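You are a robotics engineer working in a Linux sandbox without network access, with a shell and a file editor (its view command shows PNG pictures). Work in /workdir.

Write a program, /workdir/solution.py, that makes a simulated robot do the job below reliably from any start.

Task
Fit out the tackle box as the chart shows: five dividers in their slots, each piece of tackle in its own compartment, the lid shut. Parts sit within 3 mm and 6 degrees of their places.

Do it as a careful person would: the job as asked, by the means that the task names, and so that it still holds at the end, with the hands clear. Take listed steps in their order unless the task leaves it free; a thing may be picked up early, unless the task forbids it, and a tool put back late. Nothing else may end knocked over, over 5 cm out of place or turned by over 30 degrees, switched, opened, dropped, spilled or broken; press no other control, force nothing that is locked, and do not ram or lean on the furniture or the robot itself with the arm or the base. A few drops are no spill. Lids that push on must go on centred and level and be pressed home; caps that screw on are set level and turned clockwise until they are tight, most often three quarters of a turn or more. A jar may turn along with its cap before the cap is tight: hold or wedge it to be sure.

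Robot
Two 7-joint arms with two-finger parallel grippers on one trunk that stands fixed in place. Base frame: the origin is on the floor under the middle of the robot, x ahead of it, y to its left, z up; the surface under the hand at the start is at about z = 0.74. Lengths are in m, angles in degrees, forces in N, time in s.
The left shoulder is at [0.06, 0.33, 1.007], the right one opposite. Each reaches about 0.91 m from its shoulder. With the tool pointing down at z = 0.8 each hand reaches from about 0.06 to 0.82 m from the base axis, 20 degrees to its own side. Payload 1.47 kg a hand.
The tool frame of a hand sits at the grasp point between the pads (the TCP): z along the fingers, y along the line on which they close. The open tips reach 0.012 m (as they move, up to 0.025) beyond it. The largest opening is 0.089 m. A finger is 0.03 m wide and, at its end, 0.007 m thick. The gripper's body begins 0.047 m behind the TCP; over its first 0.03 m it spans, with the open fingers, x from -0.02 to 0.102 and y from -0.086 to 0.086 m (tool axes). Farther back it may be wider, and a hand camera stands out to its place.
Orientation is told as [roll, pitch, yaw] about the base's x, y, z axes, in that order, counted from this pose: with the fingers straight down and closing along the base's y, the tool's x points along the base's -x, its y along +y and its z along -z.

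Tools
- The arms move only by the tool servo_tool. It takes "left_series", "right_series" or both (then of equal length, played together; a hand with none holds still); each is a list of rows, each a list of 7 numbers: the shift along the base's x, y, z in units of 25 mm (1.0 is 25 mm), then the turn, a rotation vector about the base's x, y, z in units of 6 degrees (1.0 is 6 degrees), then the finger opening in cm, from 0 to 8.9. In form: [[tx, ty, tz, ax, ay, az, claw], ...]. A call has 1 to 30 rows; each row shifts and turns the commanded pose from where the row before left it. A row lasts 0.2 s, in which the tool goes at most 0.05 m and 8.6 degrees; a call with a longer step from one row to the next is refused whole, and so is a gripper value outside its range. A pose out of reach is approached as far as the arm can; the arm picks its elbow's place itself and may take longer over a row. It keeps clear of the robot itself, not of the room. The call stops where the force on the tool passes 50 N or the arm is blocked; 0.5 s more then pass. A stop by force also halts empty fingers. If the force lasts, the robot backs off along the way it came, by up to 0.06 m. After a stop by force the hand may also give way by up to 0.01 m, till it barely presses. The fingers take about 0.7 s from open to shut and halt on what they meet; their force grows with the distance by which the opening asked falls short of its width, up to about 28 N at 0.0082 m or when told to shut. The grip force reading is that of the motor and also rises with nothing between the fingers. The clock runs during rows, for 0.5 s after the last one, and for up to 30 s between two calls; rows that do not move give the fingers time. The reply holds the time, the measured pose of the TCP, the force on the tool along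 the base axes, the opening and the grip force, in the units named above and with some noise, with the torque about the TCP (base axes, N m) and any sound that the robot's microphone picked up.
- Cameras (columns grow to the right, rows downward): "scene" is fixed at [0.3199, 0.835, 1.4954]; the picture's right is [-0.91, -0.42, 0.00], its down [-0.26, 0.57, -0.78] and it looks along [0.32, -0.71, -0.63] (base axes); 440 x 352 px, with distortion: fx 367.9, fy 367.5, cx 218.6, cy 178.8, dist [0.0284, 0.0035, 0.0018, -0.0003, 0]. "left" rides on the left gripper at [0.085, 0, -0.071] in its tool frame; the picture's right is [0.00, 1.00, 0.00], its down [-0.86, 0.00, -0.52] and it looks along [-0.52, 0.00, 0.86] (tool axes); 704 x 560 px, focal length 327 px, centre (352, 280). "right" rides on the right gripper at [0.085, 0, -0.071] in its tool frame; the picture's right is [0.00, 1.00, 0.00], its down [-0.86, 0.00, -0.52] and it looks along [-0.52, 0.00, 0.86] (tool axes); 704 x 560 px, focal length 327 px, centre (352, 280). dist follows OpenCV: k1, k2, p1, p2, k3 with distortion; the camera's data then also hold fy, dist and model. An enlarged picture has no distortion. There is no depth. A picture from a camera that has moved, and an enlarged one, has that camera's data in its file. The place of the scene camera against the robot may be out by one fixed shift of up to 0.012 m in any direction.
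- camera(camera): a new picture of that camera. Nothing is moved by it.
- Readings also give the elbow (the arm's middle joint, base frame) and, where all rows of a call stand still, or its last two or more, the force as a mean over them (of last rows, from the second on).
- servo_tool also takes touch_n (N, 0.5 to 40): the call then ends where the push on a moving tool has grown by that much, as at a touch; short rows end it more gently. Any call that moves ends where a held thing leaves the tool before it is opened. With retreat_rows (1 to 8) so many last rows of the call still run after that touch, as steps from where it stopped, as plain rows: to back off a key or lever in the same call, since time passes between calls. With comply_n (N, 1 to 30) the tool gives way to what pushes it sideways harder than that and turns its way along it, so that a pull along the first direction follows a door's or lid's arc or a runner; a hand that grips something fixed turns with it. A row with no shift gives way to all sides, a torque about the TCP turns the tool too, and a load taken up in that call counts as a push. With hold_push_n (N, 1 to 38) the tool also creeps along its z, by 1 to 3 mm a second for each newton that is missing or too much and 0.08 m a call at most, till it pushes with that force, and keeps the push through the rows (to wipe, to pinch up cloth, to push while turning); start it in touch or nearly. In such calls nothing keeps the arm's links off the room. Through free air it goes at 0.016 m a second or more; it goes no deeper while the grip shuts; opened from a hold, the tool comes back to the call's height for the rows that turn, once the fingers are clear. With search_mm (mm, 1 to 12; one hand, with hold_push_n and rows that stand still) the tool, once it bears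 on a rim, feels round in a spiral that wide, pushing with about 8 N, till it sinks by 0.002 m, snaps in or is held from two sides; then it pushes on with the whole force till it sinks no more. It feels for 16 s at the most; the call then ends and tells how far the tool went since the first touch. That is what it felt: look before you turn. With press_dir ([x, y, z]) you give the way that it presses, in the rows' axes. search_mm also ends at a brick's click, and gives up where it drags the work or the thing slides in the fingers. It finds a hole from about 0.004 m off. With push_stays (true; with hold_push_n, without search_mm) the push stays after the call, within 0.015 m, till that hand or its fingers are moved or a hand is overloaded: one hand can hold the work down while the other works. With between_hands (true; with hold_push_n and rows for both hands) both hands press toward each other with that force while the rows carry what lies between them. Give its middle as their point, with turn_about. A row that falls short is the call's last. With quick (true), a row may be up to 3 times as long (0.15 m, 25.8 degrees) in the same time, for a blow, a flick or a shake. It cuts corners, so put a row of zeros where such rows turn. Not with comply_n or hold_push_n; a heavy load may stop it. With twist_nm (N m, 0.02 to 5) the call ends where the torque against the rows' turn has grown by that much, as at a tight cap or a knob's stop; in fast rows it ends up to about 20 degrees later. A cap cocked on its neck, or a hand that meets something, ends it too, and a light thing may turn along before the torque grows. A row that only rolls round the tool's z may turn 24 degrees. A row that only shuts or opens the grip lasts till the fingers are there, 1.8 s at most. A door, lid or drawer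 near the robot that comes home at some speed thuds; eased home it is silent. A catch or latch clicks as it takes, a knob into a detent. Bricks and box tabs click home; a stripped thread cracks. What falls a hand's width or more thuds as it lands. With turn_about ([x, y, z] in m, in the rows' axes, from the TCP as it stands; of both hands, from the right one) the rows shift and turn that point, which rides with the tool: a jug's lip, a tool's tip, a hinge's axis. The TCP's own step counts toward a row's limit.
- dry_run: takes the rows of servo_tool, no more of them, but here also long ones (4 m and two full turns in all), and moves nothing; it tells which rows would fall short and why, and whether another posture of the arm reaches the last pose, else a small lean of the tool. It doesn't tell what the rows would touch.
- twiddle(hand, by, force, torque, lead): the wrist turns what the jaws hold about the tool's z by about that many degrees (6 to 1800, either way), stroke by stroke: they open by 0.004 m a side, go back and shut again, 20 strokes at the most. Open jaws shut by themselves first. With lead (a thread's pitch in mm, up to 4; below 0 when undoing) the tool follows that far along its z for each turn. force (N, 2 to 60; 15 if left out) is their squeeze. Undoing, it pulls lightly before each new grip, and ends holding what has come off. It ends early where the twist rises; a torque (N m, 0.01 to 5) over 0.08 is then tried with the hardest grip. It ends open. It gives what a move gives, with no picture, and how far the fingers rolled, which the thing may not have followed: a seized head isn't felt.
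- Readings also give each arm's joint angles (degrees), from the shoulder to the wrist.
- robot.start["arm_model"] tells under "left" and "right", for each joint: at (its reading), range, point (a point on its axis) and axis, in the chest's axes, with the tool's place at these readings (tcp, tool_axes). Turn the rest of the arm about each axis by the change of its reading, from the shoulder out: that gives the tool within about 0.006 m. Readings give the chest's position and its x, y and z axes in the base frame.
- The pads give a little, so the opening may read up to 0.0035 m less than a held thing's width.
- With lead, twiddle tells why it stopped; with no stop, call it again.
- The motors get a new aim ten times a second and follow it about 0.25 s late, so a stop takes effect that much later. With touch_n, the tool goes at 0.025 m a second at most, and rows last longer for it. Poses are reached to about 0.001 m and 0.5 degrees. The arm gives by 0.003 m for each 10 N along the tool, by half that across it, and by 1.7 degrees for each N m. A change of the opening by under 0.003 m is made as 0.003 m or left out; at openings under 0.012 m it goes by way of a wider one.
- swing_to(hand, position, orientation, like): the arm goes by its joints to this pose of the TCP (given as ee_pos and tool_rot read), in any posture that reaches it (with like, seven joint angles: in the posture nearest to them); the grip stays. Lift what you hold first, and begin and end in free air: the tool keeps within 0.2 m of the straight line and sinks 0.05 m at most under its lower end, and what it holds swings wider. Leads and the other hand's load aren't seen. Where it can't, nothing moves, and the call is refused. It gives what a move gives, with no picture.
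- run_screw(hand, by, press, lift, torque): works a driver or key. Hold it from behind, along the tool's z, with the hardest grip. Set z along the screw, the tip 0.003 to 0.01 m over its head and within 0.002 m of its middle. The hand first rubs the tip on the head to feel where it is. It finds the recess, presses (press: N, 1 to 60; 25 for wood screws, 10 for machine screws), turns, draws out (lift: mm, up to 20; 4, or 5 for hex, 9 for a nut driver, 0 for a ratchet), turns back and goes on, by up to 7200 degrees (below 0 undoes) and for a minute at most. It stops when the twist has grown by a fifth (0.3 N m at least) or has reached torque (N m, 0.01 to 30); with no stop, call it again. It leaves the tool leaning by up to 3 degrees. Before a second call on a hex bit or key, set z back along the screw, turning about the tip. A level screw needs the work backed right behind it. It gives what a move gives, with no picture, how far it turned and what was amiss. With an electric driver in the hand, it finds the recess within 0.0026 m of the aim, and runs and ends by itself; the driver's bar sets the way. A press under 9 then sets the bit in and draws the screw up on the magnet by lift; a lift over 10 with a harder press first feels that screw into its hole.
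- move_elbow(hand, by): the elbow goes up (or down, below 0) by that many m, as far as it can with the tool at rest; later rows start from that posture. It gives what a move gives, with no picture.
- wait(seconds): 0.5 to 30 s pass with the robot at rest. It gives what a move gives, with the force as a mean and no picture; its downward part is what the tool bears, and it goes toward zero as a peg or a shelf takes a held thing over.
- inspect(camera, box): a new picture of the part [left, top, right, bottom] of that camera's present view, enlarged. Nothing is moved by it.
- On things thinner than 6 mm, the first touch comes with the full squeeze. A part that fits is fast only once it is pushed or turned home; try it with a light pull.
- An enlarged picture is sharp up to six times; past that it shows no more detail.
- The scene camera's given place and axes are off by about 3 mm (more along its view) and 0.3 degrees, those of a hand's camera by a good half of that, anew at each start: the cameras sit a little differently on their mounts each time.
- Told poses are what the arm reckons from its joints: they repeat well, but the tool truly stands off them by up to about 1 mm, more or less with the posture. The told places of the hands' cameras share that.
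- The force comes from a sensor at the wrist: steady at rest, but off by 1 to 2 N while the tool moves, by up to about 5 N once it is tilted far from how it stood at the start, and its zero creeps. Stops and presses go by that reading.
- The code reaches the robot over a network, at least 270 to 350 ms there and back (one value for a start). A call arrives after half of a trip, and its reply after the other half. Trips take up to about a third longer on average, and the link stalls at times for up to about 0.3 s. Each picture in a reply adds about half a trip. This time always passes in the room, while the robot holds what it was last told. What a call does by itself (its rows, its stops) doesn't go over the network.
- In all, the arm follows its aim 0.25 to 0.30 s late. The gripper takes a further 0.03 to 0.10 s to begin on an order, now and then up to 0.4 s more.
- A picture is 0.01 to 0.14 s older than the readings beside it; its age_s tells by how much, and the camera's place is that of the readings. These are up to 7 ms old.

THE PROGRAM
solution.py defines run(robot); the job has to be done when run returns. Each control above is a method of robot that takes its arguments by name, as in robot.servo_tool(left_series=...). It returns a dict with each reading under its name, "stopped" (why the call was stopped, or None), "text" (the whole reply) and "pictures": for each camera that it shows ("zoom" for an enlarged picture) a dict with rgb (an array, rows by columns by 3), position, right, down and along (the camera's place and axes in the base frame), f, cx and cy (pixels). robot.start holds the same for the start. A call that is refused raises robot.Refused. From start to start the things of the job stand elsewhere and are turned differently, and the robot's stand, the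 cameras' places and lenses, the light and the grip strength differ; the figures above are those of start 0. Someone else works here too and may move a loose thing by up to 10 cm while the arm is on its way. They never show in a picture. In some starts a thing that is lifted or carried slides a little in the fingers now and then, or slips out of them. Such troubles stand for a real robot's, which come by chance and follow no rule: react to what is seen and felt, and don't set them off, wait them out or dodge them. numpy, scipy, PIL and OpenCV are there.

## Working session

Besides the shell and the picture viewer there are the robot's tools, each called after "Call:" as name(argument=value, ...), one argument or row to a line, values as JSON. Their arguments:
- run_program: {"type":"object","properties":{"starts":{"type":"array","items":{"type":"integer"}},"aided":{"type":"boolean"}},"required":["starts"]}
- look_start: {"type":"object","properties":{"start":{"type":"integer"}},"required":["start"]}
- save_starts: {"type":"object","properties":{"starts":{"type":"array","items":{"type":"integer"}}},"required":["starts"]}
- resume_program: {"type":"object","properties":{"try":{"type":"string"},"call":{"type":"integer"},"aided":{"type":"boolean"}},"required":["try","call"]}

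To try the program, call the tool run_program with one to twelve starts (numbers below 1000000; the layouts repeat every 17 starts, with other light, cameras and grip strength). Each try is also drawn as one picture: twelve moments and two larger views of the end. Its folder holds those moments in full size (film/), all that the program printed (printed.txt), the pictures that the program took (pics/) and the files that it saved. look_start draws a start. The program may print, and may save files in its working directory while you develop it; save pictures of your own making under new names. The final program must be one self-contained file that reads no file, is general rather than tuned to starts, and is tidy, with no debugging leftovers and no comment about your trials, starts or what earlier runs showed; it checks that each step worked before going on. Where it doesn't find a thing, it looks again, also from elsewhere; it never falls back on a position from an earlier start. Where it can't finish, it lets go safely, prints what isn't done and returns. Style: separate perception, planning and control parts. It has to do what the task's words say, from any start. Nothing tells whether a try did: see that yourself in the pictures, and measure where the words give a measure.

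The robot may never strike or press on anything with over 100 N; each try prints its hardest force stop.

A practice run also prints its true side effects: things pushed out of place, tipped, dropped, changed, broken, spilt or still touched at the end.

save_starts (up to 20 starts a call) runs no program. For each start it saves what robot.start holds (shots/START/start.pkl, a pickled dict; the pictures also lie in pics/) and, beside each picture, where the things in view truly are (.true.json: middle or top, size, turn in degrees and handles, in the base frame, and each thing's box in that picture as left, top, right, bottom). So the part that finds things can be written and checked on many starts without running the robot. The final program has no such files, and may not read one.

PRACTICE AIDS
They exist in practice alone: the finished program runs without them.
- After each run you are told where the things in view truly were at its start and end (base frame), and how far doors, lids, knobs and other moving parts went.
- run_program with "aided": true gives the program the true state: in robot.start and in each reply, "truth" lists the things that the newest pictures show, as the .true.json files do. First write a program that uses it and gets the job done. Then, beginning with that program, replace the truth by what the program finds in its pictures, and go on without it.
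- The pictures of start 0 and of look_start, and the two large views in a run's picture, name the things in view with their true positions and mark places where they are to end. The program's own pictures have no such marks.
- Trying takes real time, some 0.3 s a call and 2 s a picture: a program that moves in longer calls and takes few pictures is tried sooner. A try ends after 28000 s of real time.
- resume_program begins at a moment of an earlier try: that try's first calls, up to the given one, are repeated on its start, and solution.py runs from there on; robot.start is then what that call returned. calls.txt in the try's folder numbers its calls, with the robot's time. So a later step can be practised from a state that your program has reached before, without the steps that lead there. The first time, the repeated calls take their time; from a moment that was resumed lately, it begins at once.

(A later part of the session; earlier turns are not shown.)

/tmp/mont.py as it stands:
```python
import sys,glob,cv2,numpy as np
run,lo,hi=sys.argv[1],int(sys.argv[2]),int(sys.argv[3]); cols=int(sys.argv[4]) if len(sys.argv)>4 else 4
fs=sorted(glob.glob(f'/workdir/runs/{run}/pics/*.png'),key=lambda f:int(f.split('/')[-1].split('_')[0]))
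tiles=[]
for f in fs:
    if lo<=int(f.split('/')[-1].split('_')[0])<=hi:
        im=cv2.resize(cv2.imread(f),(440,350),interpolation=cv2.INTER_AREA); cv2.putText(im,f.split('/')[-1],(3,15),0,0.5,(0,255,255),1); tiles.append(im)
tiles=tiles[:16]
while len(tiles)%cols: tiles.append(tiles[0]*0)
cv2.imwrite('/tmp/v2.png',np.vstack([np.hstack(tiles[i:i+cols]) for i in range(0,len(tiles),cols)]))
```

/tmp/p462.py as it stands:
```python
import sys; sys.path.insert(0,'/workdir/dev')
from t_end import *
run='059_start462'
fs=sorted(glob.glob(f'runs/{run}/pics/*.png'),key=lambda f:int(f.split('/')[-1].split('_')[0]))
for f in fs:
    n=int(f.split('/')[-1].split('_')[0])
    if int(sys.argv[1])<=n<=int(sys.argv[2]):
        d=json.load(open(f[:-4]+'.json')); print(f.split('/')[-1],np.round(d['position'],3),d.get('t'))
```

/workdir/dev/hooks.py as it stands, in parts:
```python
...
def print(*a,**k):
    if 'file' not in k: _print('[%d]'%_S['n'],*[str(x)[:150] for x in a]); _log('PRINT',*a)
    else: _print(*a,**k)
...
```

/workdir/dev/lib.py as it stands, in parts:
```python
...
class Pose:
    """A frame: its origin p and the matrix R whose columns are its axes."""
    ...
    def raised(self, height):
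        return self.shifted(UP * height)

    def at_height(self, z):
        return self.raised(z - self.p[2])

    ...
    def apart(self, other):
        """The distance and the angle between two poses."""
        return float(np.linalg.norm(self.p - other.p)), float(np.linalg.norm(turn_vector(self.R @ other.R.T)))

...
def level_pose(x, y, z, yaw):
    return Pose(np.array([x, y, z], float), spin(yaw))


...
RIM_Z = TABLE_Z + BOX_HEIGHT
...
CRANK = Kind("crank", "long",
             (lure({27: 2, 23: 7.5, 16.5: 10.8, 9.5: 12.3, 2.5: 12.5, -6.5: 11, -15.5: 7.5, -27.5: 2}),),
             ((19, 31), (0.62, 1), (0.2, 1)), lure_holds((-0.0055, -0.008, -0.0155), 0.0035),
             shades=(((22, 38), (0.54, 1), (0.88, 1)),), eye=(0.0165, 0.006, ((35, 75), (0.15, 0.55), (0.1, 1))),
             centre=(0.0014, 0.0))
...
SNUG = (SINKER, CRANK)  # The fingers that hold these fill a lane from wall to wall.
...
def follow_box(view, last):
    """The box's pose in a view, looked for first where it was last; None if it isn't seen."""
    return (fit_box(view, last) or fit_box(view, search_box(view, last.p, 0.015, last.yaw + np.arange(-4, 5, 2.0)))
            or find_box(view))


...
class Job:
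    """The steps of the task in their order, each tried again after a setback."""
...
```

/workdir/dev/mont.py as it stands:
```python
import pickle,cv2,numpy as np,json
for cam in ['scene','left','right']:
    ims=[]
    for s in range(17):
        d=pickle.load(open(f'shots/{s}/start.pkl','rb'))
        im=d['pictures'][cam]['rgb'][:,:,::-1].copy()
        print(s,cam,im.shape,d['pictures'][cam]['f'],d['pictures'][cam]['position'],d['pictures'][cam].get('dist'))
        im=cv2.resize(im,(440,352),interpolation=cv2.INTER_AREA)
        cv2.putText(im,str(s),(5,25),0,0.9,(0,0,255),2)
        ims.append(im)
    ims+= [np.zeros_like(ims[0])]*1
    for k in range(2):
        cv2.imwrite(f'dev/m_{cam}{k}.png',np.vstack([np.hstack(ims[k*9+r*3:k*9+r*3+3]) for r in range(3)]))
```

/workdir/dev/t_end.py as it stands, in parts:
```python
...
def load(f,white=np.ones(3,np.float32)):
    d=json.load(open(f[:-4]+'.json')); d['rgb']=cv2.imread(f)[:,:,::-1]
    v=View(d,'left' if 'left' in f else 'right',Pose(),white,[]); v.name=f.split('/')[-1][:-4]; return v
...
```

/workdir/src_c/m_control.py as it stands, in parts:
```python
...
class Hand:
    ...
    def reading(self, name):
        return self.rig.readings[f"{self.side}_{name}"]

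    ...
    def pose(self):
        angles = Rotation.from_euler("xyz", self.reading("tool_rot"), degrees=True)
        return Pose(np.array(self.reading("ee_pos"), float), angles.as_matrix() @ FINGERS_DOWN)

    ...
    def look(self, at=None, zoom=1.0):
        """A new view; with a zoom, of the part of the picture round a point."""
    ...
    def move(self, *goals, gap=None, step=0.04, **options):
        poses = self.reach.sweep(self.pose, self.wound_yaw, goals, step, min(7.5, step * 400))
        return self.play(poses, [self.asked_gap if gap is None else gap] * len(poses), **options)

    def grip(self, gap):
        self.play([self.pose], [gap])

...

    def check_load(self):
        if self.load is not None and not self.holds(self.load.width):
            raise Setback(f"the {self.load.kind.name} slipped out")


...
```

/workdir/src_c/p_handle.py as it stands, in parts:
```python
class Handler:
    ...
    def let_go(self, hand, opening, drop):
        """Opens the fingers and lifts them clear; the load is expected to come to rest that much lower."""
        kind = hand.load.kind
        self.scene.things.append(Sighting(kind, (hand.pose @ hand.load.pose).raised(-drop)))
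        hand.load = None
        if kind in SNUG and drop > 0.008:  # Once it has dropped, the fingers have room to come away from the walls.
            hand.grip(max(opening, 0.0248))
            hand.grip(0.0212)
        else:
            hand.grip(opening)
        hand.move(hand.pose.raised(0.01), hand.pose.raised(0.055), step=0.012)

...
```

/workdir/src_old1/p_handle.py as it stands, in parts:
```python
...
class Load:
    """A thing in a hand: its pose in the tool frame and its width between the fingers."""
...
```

```bash
cd /workdir; cat > solution.py <<'EOF'
def run(robot):
    def show(tag, r):
        print(tag, r["right_ee_pos"], r["right_tool_rot"], r["right_finger_gap"], r["right_grip_force"], r["right_ft_force"], r["right_ft_torque"], r["stopped"])
    show("start", robot.start)
    robot.camera(camera="right")
    for gap in (2.48, 2.48, 2.8):
        show(gap, robot.servo_tool(right_series=[[0, 0, 0, 0, 0, 0, gap]]))
        robot.camera(camera="right")
EOF
grep -h -B6 -A6 "let go.*drop \(9\|10\|11\)" runs/057_start43[6-8]/log.txt | cut -c1-150 | head -70
```

```text
[334 611s] choose popper 1s None
[340 620s] inspect True sinker m0.85 err 0,-1,0 yaw 0 tilt 0/0  [337, 340]
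[343 627s] choose sinker 2s right 644,-359,783 y90 l0 open 40/22.3 -> 627,-100,784 y87 l0 drop 10 shift 0
[345 630s] confirm True m0.84 err 0,-1,0 yaw 0 tilt 0/0
[350 640s] picked gap 0.022
[356 644s] in_hand True err 0,-1,0 yaw 0 tilt 0/0 moved 0.0mm 0.0deg gap 0.022
[357 648s] let go 627,-100,784 y87 l0 drop 9 F [-0.2, -0.6, 0.1]
[358 650s]    grip 0.022 ask 0.0248 -> 0.0244
[359 652s]    grip 0.0244 ask 0.0212 -> 0.0212
[360 654s]    lifted F [-0.1, -0.7, 0.7]
[366 661s] inspect True sinker m0.61 err -2,1,-0 yaw 0 tilt 0/0 OFF -2,3 y-3 [363, 366]
[372 670s] inspect True bead tub m0.88 err 1,-0,-0 yaw 0 tilt 0/0  [369, 372]
[373 670s] choose bead tub 1s right 449,-291,782 y-105 l0 open 44/26.0 -> 586,92,797 y86 l0 drop 10 shift 0
[375 674s] confirm True m0.89 err 1,-0,-0 yaw 0 tilt 0/0
[380 684s] picked gap 0.0252
[386 700s] in_hand True err 1,-2,-1 yaw 0 tilt 0/1 moved 0.0mm 0.0deg gap 0.0252
[387 704s] let go 586,93,798 y86 l0 drop 11 F [0.2, -0.7, 0.8]
[388 706s]    grip 0.0252 ask 0.0274 -> 0.0268
[389 707s]    lifted F [0.7, -0.4, 1.0]
[397 715s] inspect True bead tub m0.84 err 0,-1,-1 yaw 0 tilt 0/0 OFF 5,-1 y-86 [392, 396]
[403 730s]   reply ["stopped in row 8 (right hand): the force on the tool changed by as much as was asked; the commanded pose now lies on the row's l
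[405 733s] PRINT drag bead tub True 1 585,93,842 y-0 l0 6s
[414 746s] inspect True bead tub m0.85 err 1,-1,-1 yaw 0 tilt 0/0 OFF -1,-1 y-86 [408, 413]
--
[470 840s] in_hand True err -2,-1,0 yaw 0 tilt 7/17 moved 0.0mm 0.0deg gap 0.042
[471 844s]   reply ["stopped in row 8 (right hand): the force on the tool changed by as much as was asked; the commanded pose now lies on the row's l
[476 847s] in_hand True err -1,-1,0 yaw 0 tilt 7/30 moved 0.0mm 0.0deg gap 0.042
[477 851s]   reply ["stopped in row 9 (right hand): the force on the tool changed by as much as was asked; the commanded pose now lies on the row's l
[482 854s] in_hand True err -2,-1,0 yaw 0 tilt 7/40 moved 0.0mm 0.0deg gap 0.0416
[483 859s]   reply ["stopped in row 10 (right hand): the force on the tool changed by as much as was asked; the commanded pose now lies on the row's 
[483 859s] let go 585,-78,784 y-3 l25 drop 9 F [0.1, -0.8, 1.4]
[484 860s]    grip 0.0416 ask 0.0438 -> 0.0436
[485 862s]    lifted F [0.5, -0.8, 0.7]
[494 876s] inspect True leader spool m0.85 err -0,-1,-0 yaw 0 tilt 0/0 OFF -1,-1 y-87 [488, 493]
[494 876s] choose popper 0s None
[494 876s] choose popper 1s None
[494 876s] choose popper 0s None
--
[307 595s] inspect True popper m0.88 err 1,1,-0 yaw -0 tilt 0/0 OFF 0,1 y0 [301, 306]
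[313 606s] inspect True sinker m0.89 err -0,0,1 yaw 0 tilt 0/0  [310, 313]
[314 606s] choose sinker 1s right 583,-355,783 y90 l0 open 40/22.3 -> 560,-74,784 y86 l0 drop 10 shift 0
[316 613s] confirm True m0.89 err 0,0,1 yaw 0 tilt 0/0
[321 623s] picked gap 0.0224
[327 628s] in_hand True err 1,0,1 yaw 0 tilt 0/0 moved 0.0mm 0.0deg gap 0.0224
[328 632s] let go 560,-75,785 y87 l0 drop 9 F [-0.1, 0.0, -0.8]
[329 634s]    grip 0.0224 ask 0.0248 -> 0.024
[330 635s]    grip 0.024 ask 0.0212 -> 0.0207
[331 637s]    lifted F [-0.3, 0.4, -0.1]
[338 650s] inspect True sinker m0.71 err 0,1,0 yaw 0 tilt 0/0 OFF 0,0 y1 [334, 338]
[345 667s] inspect True bead tub m0.86 err -1,-0,0 yaw 0 tilt 180/180  [341, 345]
[345 667s] choose bead tub 1s None
--
[515 1036s] PRINT set down bead tub 431,30,756
[521 1043s] inspect True bead tub m0.88 err -1,0,0 yaw 0 tilt 0/0  [518, 521]
[525 1056s] choose bead tub 4s right 420,26,782 y150 l0 open 44/26.0 -> 517,119,797 y86 l0 drop 10 shift 0
[527 1061s] confirm True m0.89 err -1,0,0 yaw 0 tilt 0/0
[532 1071s] picked gap 0.0257
[538 1084s] in_hand True err -0,1,-0 yaw 0 tilt 0/1 moved 0.0mm 0.0deg gap 0.0257
[539 1089s] let go 518,119,796 y86 l0 drop 10 F [0.0, 0.3, 0.2]
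[540 1090s]    grip 0.0257 ask 0.0279 -> 0.0281
[541 1092s]    lifted F [-0.3, 0.1, -0.1]
[551 1110s] inspect True bead tub m0.85 err 0,3,-1 yaw 0 tilt 0/0 OFF -0,0 y-87 [546, 550]
[557 1118s] slot (0, 1) True err -0,2,-0 yaw 1 tilt 0/0
[557 1118s] slot (0, 4) True err -0,2,-0 yaw 1 tilt 0/0
[557 1118s] slot (1, 2) True err 0,1,-0 yaw 1 tilt 0/0
--
[252 448s] picked gap 0.0224
[261 463s] in_hand True err 0,-2,-2 yaw 2 tilt 7/7 moved 0.0mm 0.0deg gap 0.0224
[262 469s]   reply ["stopped in row 9 (left hand): the force on the tool changed by as much as was asked; the commanded pose now lies on the row's li
[267 472s] in_hand True err -0,-1,-1 yaw 2 tilt 7/7 moved 0.0mm 0.0deg gap 0.0224
```

Call:
resume_program(
  try="059_start462",
  call=850,
)

```text
start 462: the program ran to its end; ended at 1578 s after 7 calls; force stops 0; side effects: kit crank is still touched; kit is still touched; picture: runs/061_start462/film.png
truly, at the start (base frame, m): tackle box middle [0.54, 0.051, 0.758], turned -77.0 degrees; yellow divider middle [0.514, 0.399, 0.767], turned -85.0 degrees; yellow divider middle [0.518, 0.359, 0.767], turned -85.0 degrees; yellow divider middle [0.521, 0.319, 0.767], turned -85.0 degrees; yellow divider middle [0.524, 0.279, 0.767], turned -85.0 degrees; yellow divider middle [0.528, 0.239, 0.767], turned -85.0 degrees; green minnow lure middle [0.646, -0.149, 0.748], turned -78.0 degrees; pink pencil lure middle [0.49, -0.185, 0.76], turned -90.0 degrees; orange crank lure middle [0.48, -0.304, 0.76], turned -90.0 degrees; red popper lure middle [0.414, -0.217, 0.76], turned -168.0 degrees; bell sinker middle [0.533, -0.305, 0.763], turned -90.0 degrees; purple bead tub middle [0.655, -0.228, 0.751], turned 74.0 degrees; white float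 middle [0.372, -0.096, 0.748], turned 59.0 degrees; blue leader spool middle [0.633, -0.306, 0.757], turned 167.0 degrees; tackle box lid middle [0.671, 0.08, 0.847], turned to 125.0 degrees (shut 0.0, open 125.0); divider board middle [0.521, 0.319, 0.75], turned -85.0 degrees
truly, at the end (base frame, m): tackle box middle [0.528, 0.063, 0.758], turned -61.0 degrees; yellow divider middle [0.513, 0.404, 0.768], turned -86.0 degrees; yellow divider middle [0.445, 0.104, 0.759], turned 119.0 degrees; yellow divider middle [0.576, 0.089, 0.759], turned 119.0 degrees; yellow divider middle [0.499, 0.004, 0.759], turned -61.0 degrees; yellow divider middle [0.565, -0.003, 0.759], turned -61.0 degrees; green minnow lure middle [0.547, 0.141, 0.752], turned -63.0 degrees; pink pencil lure middle [0.603, 0.038, 0.752], turned -61.0 degrees; orange crank lure middle [0.489, 0.133, 0.752], turned -57.0 degrees; red popper lure middle [0.536, 0.049, 0.752], turned -63.0 degrees; purple bead tub middle [0.434, 0.12, 0.755], turned 18.0 degrees; white float middle [0.471, 0.054, 0.752], turned -61.0 degrees; blue leader spool middle [0.518, -0.029, 0.752], turned -162.0 degrees; tackle box lid middle [0.646, 0.128, 0.847], turned to 125.0 degrees (shut 0.0, open 125.0); divider board middle [0.519, 0.322, 0.75], turned -86.0 degrees; tackle board middle [0.515, -0.235, 0.75], turned -90.0 degrees
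truly, parts that move: tackle box lid turns from 0 (shut) to 125 (open) degrees: 125 at the start, 125 to 125 on the way, 125 at the end
start [0.5014, 0.1133, 0.7793] [-0.1, 0.6, -60.5] 0.0213 28.2 [-0.8, 0.5, -0.1] [-0.09, -0.14, 0.02] None
2.48 [0.5014, 0.1134, 0.7797] [-0.1, 0.6, -60.5] 0.0227 0.0 [-1.1, 0.4, 0.4] [-0.1, -0.15, 0.02] None
2.48 [0.5014, 0.1134, 0.7796] [-0.1, 0.6, -60.5] 0.0227 0.1 [-0.6, 0.6, 0.2] [-0.13, -0.08, 0.01] None
2.8 [0.5014, 0.1134, 0.7797] [-0.1, 0.6, -60.5] 0.0259 0.0 [-1.0, 0.4, 0.4] [-0.06, -0.19, 0.0] None
```

```bash
cd /workdir; cat > solution.py <<'EOF'
def run(robot):
    def show(tag, r):
        print(tag, r["right_ee_pos"][2], r["right_finger_gap"], r["right_grip_force"], r["right_ft_force"], r["stopped"])
    show("start", robot.start)
    for gap in (2.3, 2.48, 2.8, 3.2, 2.12, 2.48, 2.12, 0, 1.5, 1.72, 0):
        show(gap, robot.servo_tool(right_series=[[0, 0, 0, 0, 0, 0, gap]]))
EOF
cat runs/05[4-7]*/log.txt runs/050*/log.txt | grep "grip 0" | python3 -c "
import sys,numpy as np
R=np.array([[float(w[3]),float(w[5]),float(w[7])] for w in (l.split() for l in sys.stdin)])*1000
o=R[R[:,1]>R[:,0]]; print(len(o),'opened by',np.percentile(o[:,2]-o[:,0],[0,1,5,25,50,75,100]).round(1),'err',np.percentile(o[:,2]-o[:,1],[0,1,5,25,50,75,100]).round(1))
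print(o[np.argsort(o[:,2]-o[:,0])[:14]].round(1).tolist())
c=R[R[:,1]<R[:,0]]; print(c.round(1).tolist())
"; cat runs/057*/log.txt | grep -A3 "choose crank.*open" | grep -E "choose|picked" | cut -c1-130 | head -30
```

```text
415 opened by [ 0.3  0.8  1.5  2.   2.6  8.  12.8] err [-2.1 -2.  -1.3 -0.4 -0.1  0.1  1.3]
[[22.4, 24.8, 22.7], [22.4, 24.8, 23.0], [22.5, 24.8, 23.2], [22.0, 24.8, 22.8], [22.4, 24.8, 23.2], [22.4, 24.8, 23.2], [22.4, 24.8, 23.2], [22.0, 24.8, 22.8], [17.2, 19.4, 18.1], [21.7, 24.8, 22.8], [22.4, 24.8, 23.5], [22.4, 24.8, 23.6], [21.8, 24.8, 23.0], [21.6, 24.8, 22.8]]
[[23.8, 21.2, 21.6], [24.1, 21.2, 21.2], [23.7, 21.2, 21.1], [23.2, 21.2, 21.1], [23.6, 21.2, 21.6], [24.0, 21.2, 21.6], [23.6, 21.2, 20.7], [23.9, 21.2, 20.7], [23.5, 21.2, 20.8], [23.2, 21.2, 20.8], [22.8, 21.2, 20.7], [24.0, 21.2, 21.6], [23.9, 21.2, 20.8], [24.4, 21.2, 21.3], [23.9, 21.2, 21.1], [23.9, 21.2, 20.9], [24.1, 21.2, 21.6], [24.4, 21.2, 21.2], [23.0, 21.2, 20.8], [23.0, 21.2, 21.8], [23.5, 21.2, 21.2], [24.1, 21.2, 21.2], [24.1, 21.2, 20.7], [24.4, 21.2, 21.3], [24.0, 21.2, 20.8], [24.4, 21.2, 21.2], [22.8, 21.2, 20.7], [24.0, 21.2, 20.7], [23.5, 21.2, 20.7], [22.7, 21.2, 19.6], [22.8, 21.2, 21.3], [22.8, 21.2, 20.9], [23.2, 21.2, 21.7], [23.6, 21.2, 21.3], [23.9, 21.2, 21.3], [23.9, 21.2, 20.8], [23.5, 21.2, 20.9], [24.4, 21.2, 21.6], [23.6, 21.2, 20.9], [23.2, 21.2, 21.3], [23.5, 21.2, 20.9], [24.1, 21.2, 21.2], [23.7, 21.2, 20.8], [23.7, 21.2, 21.1], [23.9, 21.2, 21.3], [23.2, 21.2, 21.3], [23.9, 21.2, 21.2], [24.4, 21.2, 21.2], [23.2, 21.2, 21.3], [24.1, 21.2, 21.3], [22.8, 21.2, 20.9], [23.9, 21.2, 21.6], [23.5, 21.2, 21.3], [23.2, 21.2, 21.3], [23.8, 21.2, 20.7], [24.6, 21.2, 20.7], [23.7, 21.2, 21.1], [24.0, 21.2, 20.8], [23.2, 21.2, 21.2], [23.6, 21.2, 21.2],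 [24.1, 21.2, 20.9], [24.1, 21.2, 21.5]]
[268 500s] choose crank 2s right 588,-374,779 y85 l0 open 40/22.1 -> 637,50,781 y86 l0 drop 10 shift 0
[275 514s] picked gap 0.0212
[243 471s] choose crank 4s right 529,-374,779 y-88 l0 open 40/22.1 -> 569,76,781 y-93 l0 drop 10 shift 0
[250 485s] picked gap 0.0219
[245 432s] choose crank 7s left 580,-290,783 y92 l34 open 39/21.4 -> 638,132,783 y83 l27 drop 10 shift 0
[252 448s] picked gap 0.0224
[252 476s] choose crank 3s right 479,-375,779 y-89 l0 open 40/22.1 -> 529,74,781 y-83 l0 drop 10 shift 0
[259 493s] picked gap 0.0217
[254 471s] choose crank 2s right 580,-425,779 y-90 l0 open 40/22.1 -> 649,11,781 y-110 l0 drop 10 shift 0
[269 492s] choose crank 3s right 595,-349,779 y-89 l0 open 40/22.1 -> 649,11,781 y-110 l0 drop 10 shift 0
[276 507s] picked gap 0.0213
[251 442s] choose crank 4s right 529,-375,779 y-89 l0 open 40/22.1 -> 588,23,781 y-90 l0 drop 10 shift 0
[258 456s] picked gap 0.0216
[325 606s] choose crank 4s right 580,-376,779 y-90 l0 open 40/22.1 -> 631,61,781 y-95 l0 drop 10 shift 0
[332 618s] picked gap 0.0211
[227 414s] choose crank 1s right 528,-425,779 y-88 l0 open 40/22.1 -> 587,31,781 y-90 l0 drop 10 shift 0
[234 432s] picked gap 0.0217
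[261 490s] choose crank 3s right 480,-374,779 y-89 l0 open 40/22.1 -> 510,70,781 y-83 l0 drop 10 shift 0
[268 504s] picked gap 0.0215
[260 496s] choose crank 3s right 479,-325,779 y-88 l0 open 40/22.1 -> 524,103,781 y-77 l0 drop 10 shift 0
[267 512s] picked gap 0.0211
```

Call:
resume_program(
  try="059_start462",
  call=853,
)

```text
start 462: the program ran to its end; ended at 1591 s after 11 calls; force stops 0; side effects: none; picture: runs/062_start462/film.png
truly, at the start (base frame, m): tackle box middle [0.54, 0.051, 0.758], turned -77.0 degrees; yellow divider middle [0.514, 0.399, 0.767], turned -85.0 degrees; yellow divider middle [0.518, 0.359, 0.767], turned -85.0 degrees; yellow divider middle [0.521, 0.319, 0.767], turned -85.0 degrees; yellow divider middle [0.524, 0.279, 0.767], turned -85.0 degrees; yellow divider middle [0.528, 0.239, 0.767], turned -85.0 degrees; green minnow lure middle [0.646, -0.149, 0.748], turned -78.0 degrees; pink pencil lure middle [0.49, -0.185, 0.76], turned -90.0 degrees; orange crank lure middle [0.48, -0.304, 0.76], turned -90.0 degrees; red popper lure middle [0.414, -0.217, 0.76], turned -168.0 degrees; bell sinker middle [0.533, -0.305, 0.763], turned -90.0 degrees; purple bead tub middle [0.655, -0.228, 0.751], turned 74.0 degrees; white float middle [0.372, -0.096, 0.748], turned 59.0 degrees; blue leader spool middle [0.633, -0.306, 0.757], turned 167.0 degrees; tackle box lid middle [0.671, 0.08, 0.847], turned to 125.0 degrees (shut 0.0, open 125.0); divider board middle [0.521, 0.319, 0.75], turned -85.0 degrees
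truly, at the end (base frame, m): tackle box middle [0.528, 0.063, 0.758], turned -61.0 degrees; yellow divider middle [0.513, 0.404, 0.768], turned -86.0 degrees; yellow divider middle [0.445, 0.104, 0.759], turned 119.0 degrees; yellow divider middle [0.576, 0.089, 0.759], turned 119.0 degrees; yellow divider middle [0.499, 0.004, 0.759], turned -61.0 degrees; yellow divider middle [0.565, -0.003, 0.759], turned -61.0 degrees; green minnow lure middle [0.547, 0.141, 0.752], turned -63.0 degrees; pink pencil lure middle [0.603, 0.038, 0.752], turned -61.0 degrees; orange crank lure middle [0.5, 0.104, 0.752], turned -76.0 degrees; red popper lure middle [0.536, 0.049, 0.752], turned -63.0 degrees; purple bead tub middle [0.434, 0.12, 0.755], turned 18.0 degrees; white float middle [0.471, 0.054, 0.752], turned -61.0 degrees; blue leader spool middle [0.518, -0.029, 0.752], turned -162.0 degrees; tackle box lid middle [0.646, 0.128, 0.847], turned to 125.0 degrees (shut 0.0, open 125.0); divider board middle [0.519, 0.322, 0.75], turned -86.0 degrees; tackle board middle [0.515, -0.235, 0.75], turned -90.0 degrees
truly, parts that move: tackle box lid turns from 0 (shut) to 125 (open) degrees: 125 at the start, 125 to 125 on the way, 125 at the end
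start 0.8348 0.0208 11.8 [-0.6, 0.7, -0.2] None
2.3 0.8344 0.0232 0.1 [-0.8, 0.9, 0.1] None
2.48 0.8344 0.0232 0.0 [-1.0, 0.6, 0.1] None
2.8 0.8345 0.0281 0.0 [-0.5, 0.6, 0.0] None
3.2 0.8344 0.0321 0.0 [-0.7, 0.4, -0.1] None
2.12 0.8345 0.0213 0.1 [-0.9, 0.6, 0.2] None
2.48 0.8345 0.0251 0.0 [-0.7, 0.6, 0.1] None
2.12 0.8345 0.0213 0.0 [-0.7, 0.6, 0.1] None
0 0.8345 0.0 21.2 [-0.9, 0.7, -0.1] None
1.5 0.8345 0.0149 0.1 [-0.7, 0.7, 0.2] None
1.72 0.8345 0.0181 0.1 [-0.5, 0.9, 0.1] None
0 0.8344 0.0 22.7 [-0.9, 0.8, 0.0] None
```

```bash
cd /workdir; python3 - <<'EOF'
def sub(path,old,new):
    s=open(path).read(); assert s.count(old)==1,(path,old,s.count(old)); open(path,'w').write(s.replace(old,new))
sub('src/p_handle.py','''        """Opens the fingers and lifts them clear; the load is expected to come to rest that much lower."""
''','''        """Opens the fingers until they pinch nothing and lifts them clear; the load should fall by the drop."""
''')
sub('src/p_handle.py','''        if kind in SNUG and drop > 0.008:  # Once it has dropped, the fingers have room to come away from the walls.
            hand.grip(max(opening, 0.0248))
            hand.grip(0.0212)
        else:
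            hand.grip(opening)
''','''        snug = kind in SNUG and drop > 0.008
        hand.grip(max(opening, 0.0248) if snug else opening)
        for _ in range(3):
            if snug:  # Once it has dropped, the fingers have room to come away from the walls.
                hand.grip(0.0212)
            if not hand.is_pinching():
                break
            hand.grip(hand.gap + 0.004)
            hand.move(hand.pose.raised(0.003))
''')
sub('src/m_control.py','''    def check_load(self):
''','''    def is_pinching(self):
        """Whether fingers that aren't told to shut press on something between them."""
        return self.reading("grip_force") > 0.7

    def check_load(self):
''')
EOF
cat > dev/x45.py <<'EOF'

def run(robot):
    job=Job(robot); hand=job.rig.right
    call=job.rig.call
    def c(control,**a):
        r=call(control,**a); print(control,r['right_ee_pos'],r['right_finger_gap'],r['right_grip_force'],r['right_ft_force']); return r
    job.rig.call=c
    hand.load=Load(CRANK,Pose(),0.0213); hand.asked_gap=0.0
    job.handler.let_go(hand,0.0235,0.0095)
    hand.grip(0.06); hand.look()
EOF
dev/build.sh dev/x45.py
cat > /tmp/trk.py <<'EOF'
import sys; sys.path.insert(0,'/workdir/dev')
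from t_end import *
run='059_start462'; box=level_pose(0.54,0.051,RIM_Z,13); last=box
fs=sorted(glob.glob(f'runs/{run}/pics/*t.png'),key=lambda f:int(f.split('/')[-1].split('_')[0]))
for f in fs:
    n=int(f.split('/')[-1].split('_')[0])
    if n>660: break
    d=json.load(open(f[:-4]+'.json'))
    if np.linalg.norm(np.array(d['position'])-box.p)>0.27: continue
    v=load(f); b=follow_box(v,box)
    if b is None: continue
    box=b
    s,a=box.at_height(RIM_Z).apart(last.at_height(RIM_Z))
    if s>0.005 or a>1.5: print(v.name,(box.p*1000).round(),round(box.yaw,1)); last=box
EOF
timeout 500 python3 /tmp/trk.py
```

```text
361_left [535.  54. 777.] 15.1
403_left [534.  56. 776.] 17.2
419_left [532.  57. 776.] 18.8
491_left [531.  58. 777.] 21.3
507_left [529.  60. 776.] 23.3
542_left [529.  61. 777.] 26.3
559_left [527.  63. 777.] 28.2
```

Call:
resume_program(
  try="059_start462",
  call=850,
)

```text
start 462: the program crashed; ended at 1584 s after 10 calls; force stops 0; side effects: none; picture: runs/063_start462/film.png
truly, at the start (base frame, m): tackle box middle [0.54, 0.051, 0.758], turned -77.0 degrees; yellow divider middle [0.514, 0.399, 0.767], turned -85.0 degrees; yellow divider middle [0.518, 0.359, 0.767], turned -85.0 degrees; yellow divider middle [0.521, 0.319, 0.767], turned -85.0 degrees; yellow divider middle [0.524, 0.279, 0.767], turned -85.0 degrees; yellow divider middle [0.528, 0.239, 0.767], turned -85.0 degrees; green minnow lure middle [0.646, -0.149, 0.748], turned -78.0 degrees; pink pencil lure middle [0.49, -0.185, 0.76], turned -90.0 degrees; orange crank lure middle [0.48, -0.304, 0.76], turned -90.0 degrees; red popper lure middle [0.414, -0.217, 0.76], turned -168.0 degrees; bell sinker middle [0.533, -0.305, 0.763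], turned -90.0 degrees; purple bead tub middle [0.655, -0.228, 0.751], turned 74.0 degrees; white float middle [0.372, -0.096, 0.748], turned 59.0 degrees; blue leader spool middle [0.633, -0.306, 0.757], turned 167.0 degrees; tackle box lid middle [0.671, 0.08, 0.847], turned to 125.0 degrees (shut 0.0, open 125.0); divider board middle [0.521, 0.319, 0.75], turned -85.0 degrees
truly, at the end (base frame, m): tackle box middle [0.528, 0.063, 0.758], turned -61.0 degrees; yellow divider middle [0.513, 0.404, 0.768], turned -86.0 degrees; yellow divider middle [0.444, 0.103, 0.759], turned 119.0 degrees; yellow divider middle [0.576, 0.089, 0.759], turned 119.0 degrees; yellow divider middle [0.499, 0.004, 0.759], turned -61.0 degrees; yellow divider middle [0.565, -0.003, 0.759], turned -61.0 degrees; green minnow lure middle [0.547, 0.141, 0.752], turned -63.0 degrees; pink pencil lure middle [0.603, 0.038, 0.752], turned -61.0 degrees; orange crank lure middle [0.489, 0.132, 0.752], turned -54.0 degrees; red popper lure middle [0.536, 0.048, 0.752], turned -63.0 degrees; bell sinker middle [0.575, -0.021, 0.755], turned 56.0 degrees; purple bead tub middle [0.434, 0.12, 0.755], turned 18.0 degrees; white float middle [0.471, 0.054, 0.752], turned -61.0 degrees; blue leader spool middle [0.518, -0.029, 0.752], turned -162.0 degrees; tackle box lid middle [0.647, 0.128, 0.847], turned to 125.0 degrees (shut 0.0, open 125.0); divider board middle [0.519, 0.322, 0.75], turned -86.0 degrees
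truly, parts that move: tackle box lid turns from 0 (shut) to 125 (open) degrees: 125 at the start, 125 to 125 on the way, 125 at the end
servo_tool [0.5014, 0.1134, 0.7796] 0.0227 0.0 [-0.7, 0.4, 0.1]
servo_tool [0.5014, 0.1134, 0.7796] 0.0208 11.5 [-0.5, 0.7, 0.2]
servo_tool [0.5014, 0.1133, 0.7797] 0.0232 0.0 [-0.7, 0.5, 0.4]
servo_tool [0.5012, 0.1127, 0.7809] 0.0232 0.1 [-0.3, 0.3, -2.6]
servo_tool [0.5018, 0.1137, 0.783] 0.0213 0.0 [-0.8, 0.3, -0.1]
servo_tool [0.5012, 0.1135, 0.8373] 0.0213 0.0 [-0.9, 0.4, 0.2]
servo_tool [0.5016, 0.1132, 0.8375] 0.0605 0.1 [-0.8, 0.6, 0.0]
Traceback (most recent call last):
  File "solution.py", line 2931, in run
    hand.grip(0.06); hand.look()
                     ~~~~~~~~~^^
  File "solution.py", line 2071, in look
    picture = self.picture()
  File "solution.py", line 2066, in picture
    return self.rig.call("camera", camera=self.side)["pictures"][self.side]
           ~~~~~~~~~~~~~^^^^^^^^^^^^^^^^^^^^^^^^^^^^
  File "solution.py", line 2927, in c
    r=call(control,**a); print(control,r['right_ee_pos'],r['right_finger_gap'],r['right_grip_force'],r['right_ft_force']); return r
                                       ~^^^^^^^^^^^^^^^^
KeyError: 'right_ee_pos'
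```

```bash
cd /workdir; cp dev/final_d.py solution.py; python3 /tmp/p462.py 335 570 | awk '{printf "%s ",$1}'; echo; python3 /tmp/mont.py 059_start462 385 420;  awk '$1>=360 && $1<420 {printf "%s:%s:%s ", $1,$2,substr($4,1,3)}' runs/059_start462/calls.txt | fold -w 200
```

```text
337_right.png 338_left.png 339_zoom.png 343_right.png 344_left.png 345_zoom.png 350_right.png 351_left.png 352_zoom.png 361_left.png 364_left.png 367_left.png 370_left.png 374_left.png 381_right.png 383_right.png 384_left.png 385_zoom.png 389_right.png 390_left.png 391_zoom.png 396_right.png 397_left.png 398_zoom.png 402_right.png 403_left.png 404_zoom.png 413_left.png 416_left.png 419_left.png 423_left.png 426_left.png 434_left.png 437_left.png 444_left.png 456_left.png 460_left.png 467_left.png 475_right.png 477_right.png 478_left.png 479_zoom.png 483_right.png 484_left.png 485_zoom.png 490_right.png 491_left.png 492_zoom.png 496_right.png 497_left.png 498_zoom.png 507_left.png 510_left.png 513_left.png 516_left.png 519_left.png 527_right.png 529_right.png 530_left.png 531_zoom.png 535_right.png 536_left.png 537_zoom.png 541_right.png 542_left.png 543_zoom.png 547_right.png 548_left.png 549_zoom.png 559_left.png 562_left.png 565_left.png 
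360:690.1:ins 361:695.2:ser 362:696.5:ser 363:700.7:ser 364:703.0:ser 365:704.3:ser 366:706.2:ser 367:706.6:dry 368:708.3:ser 369:708.6:cam 370:709.2:dry 371:712.5:ser 372:712.8:cam 373:713.5:dry 374:
715.1:ser 375:715.5:cam 376:716.2:dry 377:719.5:ser 378:719.9:cam 379:720.8:dry 380:722.5:ser 381:722.9:cam 382:724.4:ser 383:726.7:ser 384:728.8:ser 385:730.0:ser 386:732.0:ser 387:732.4:dry 388:733.
9:ser 389:734.2:cam 390:735.0:dry 391:738.5:ser 392:738.8:cam 393:747.7:ser 394:749.8:ser 395:750.1:dry 396:757.0:ser 397:758.9:ser 398:759.3:cam 399:760.6:ser 400:763.0:ser 401:765.0:ser 402:767.1:se
r 403:769.2:ser 404:775.4:ser 405:777.7:ser 406:779.0:ser 407:780.9:ser 408:781.3:dry 409:783.8:ser 410:784.1:cam 411:784.9:dry 412:791.9:ser 413:794.4:ser 414:794.7:cam 415:795.7:dry 416:802.7:ser 41
7:804.9:ser 418:805.3:dry 419:806.9:ser 
```

View /tmp/v2.png

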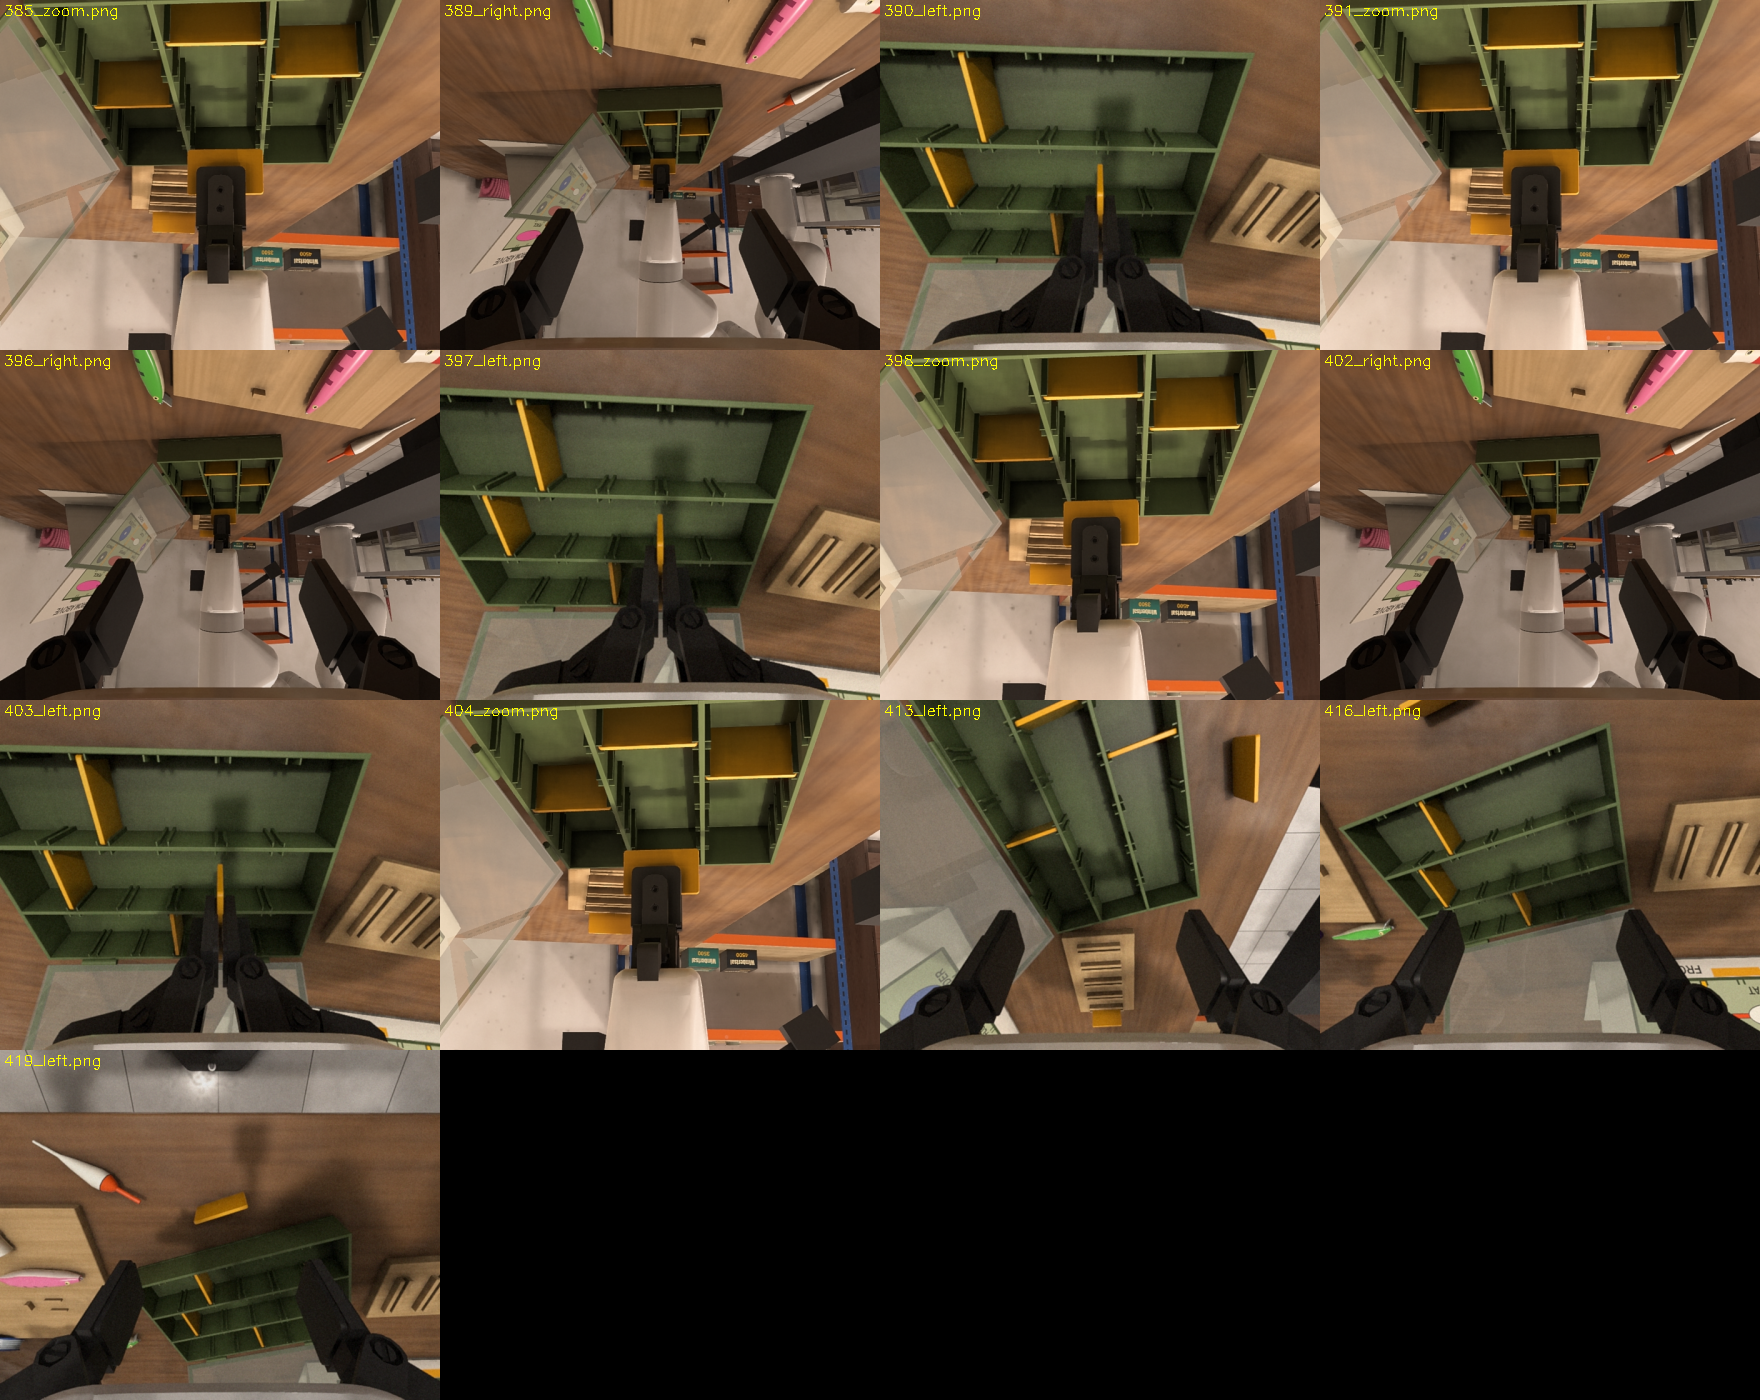

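```bash
cd /workdir && ls && wc -l src/*.py && cat src/*.py > solution.py && cp solution.py dev/final_e.py && diff dev/final_d.py dev/final_e.py; python3 -m py_compile solution.py && echo ok; awk 'length>120' solution.py | wc -l
```

```text
dev
log.txt
pics
runs
shots
solution.py
src
src_b
src_c
src_old1
start0
   126 src/a_head.py
   304 src/b_models.py
    91 src/c_view.py
   145 src/d_box.py
   463 src/e_things.py
   132 src/f_chart.py
   109 src/j_plan.py
   470 src/k_scene.py
   150 src/l_moves.py
   220 src/m_control.py
   293 src/n_scout.py
   207 src/p_handle.py
   211 src/q_job.py
  2921 total
2113a2114,2117
>     def is_pinching(self):
>         """Whether fingers that aren't told to shut press on something between them."""
>         return self.reading("grip_force") > 0.7
> 
2619c2623
<         """Opens the fingers and lifts them clear; the load is expected to come to rest that much lower."""
---
>         """Opens the fingers until they pinch nothing and lifts them clear; the load should fall by the drop."""
2623,2627c2627,2635
<         if kind in SNUG and drop > 0.008:  # Once it has dropped, the fingers have room to come away from the walls.
<             hand.grip(max(opening, 0.0248))
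<             hand.grip(0.0212)
<         else:
<             hand.grip(opening)
---
>         snug = kind in SNUG and drop > 0.008
>         hand.grip(max(opening, 0.0248) if snug else opening)
>         for _ in range(3):
>             if snug:  # Once it has dropped, the fingers have room to come away from the walls.
>                 hand.grip(0.0212)
>             if not hand.is_pinching():
>                 break
>             hand.grip(hand.gap + 0.004)
>             hand.move(hand.pose.raised(0.003))
ok
0
```

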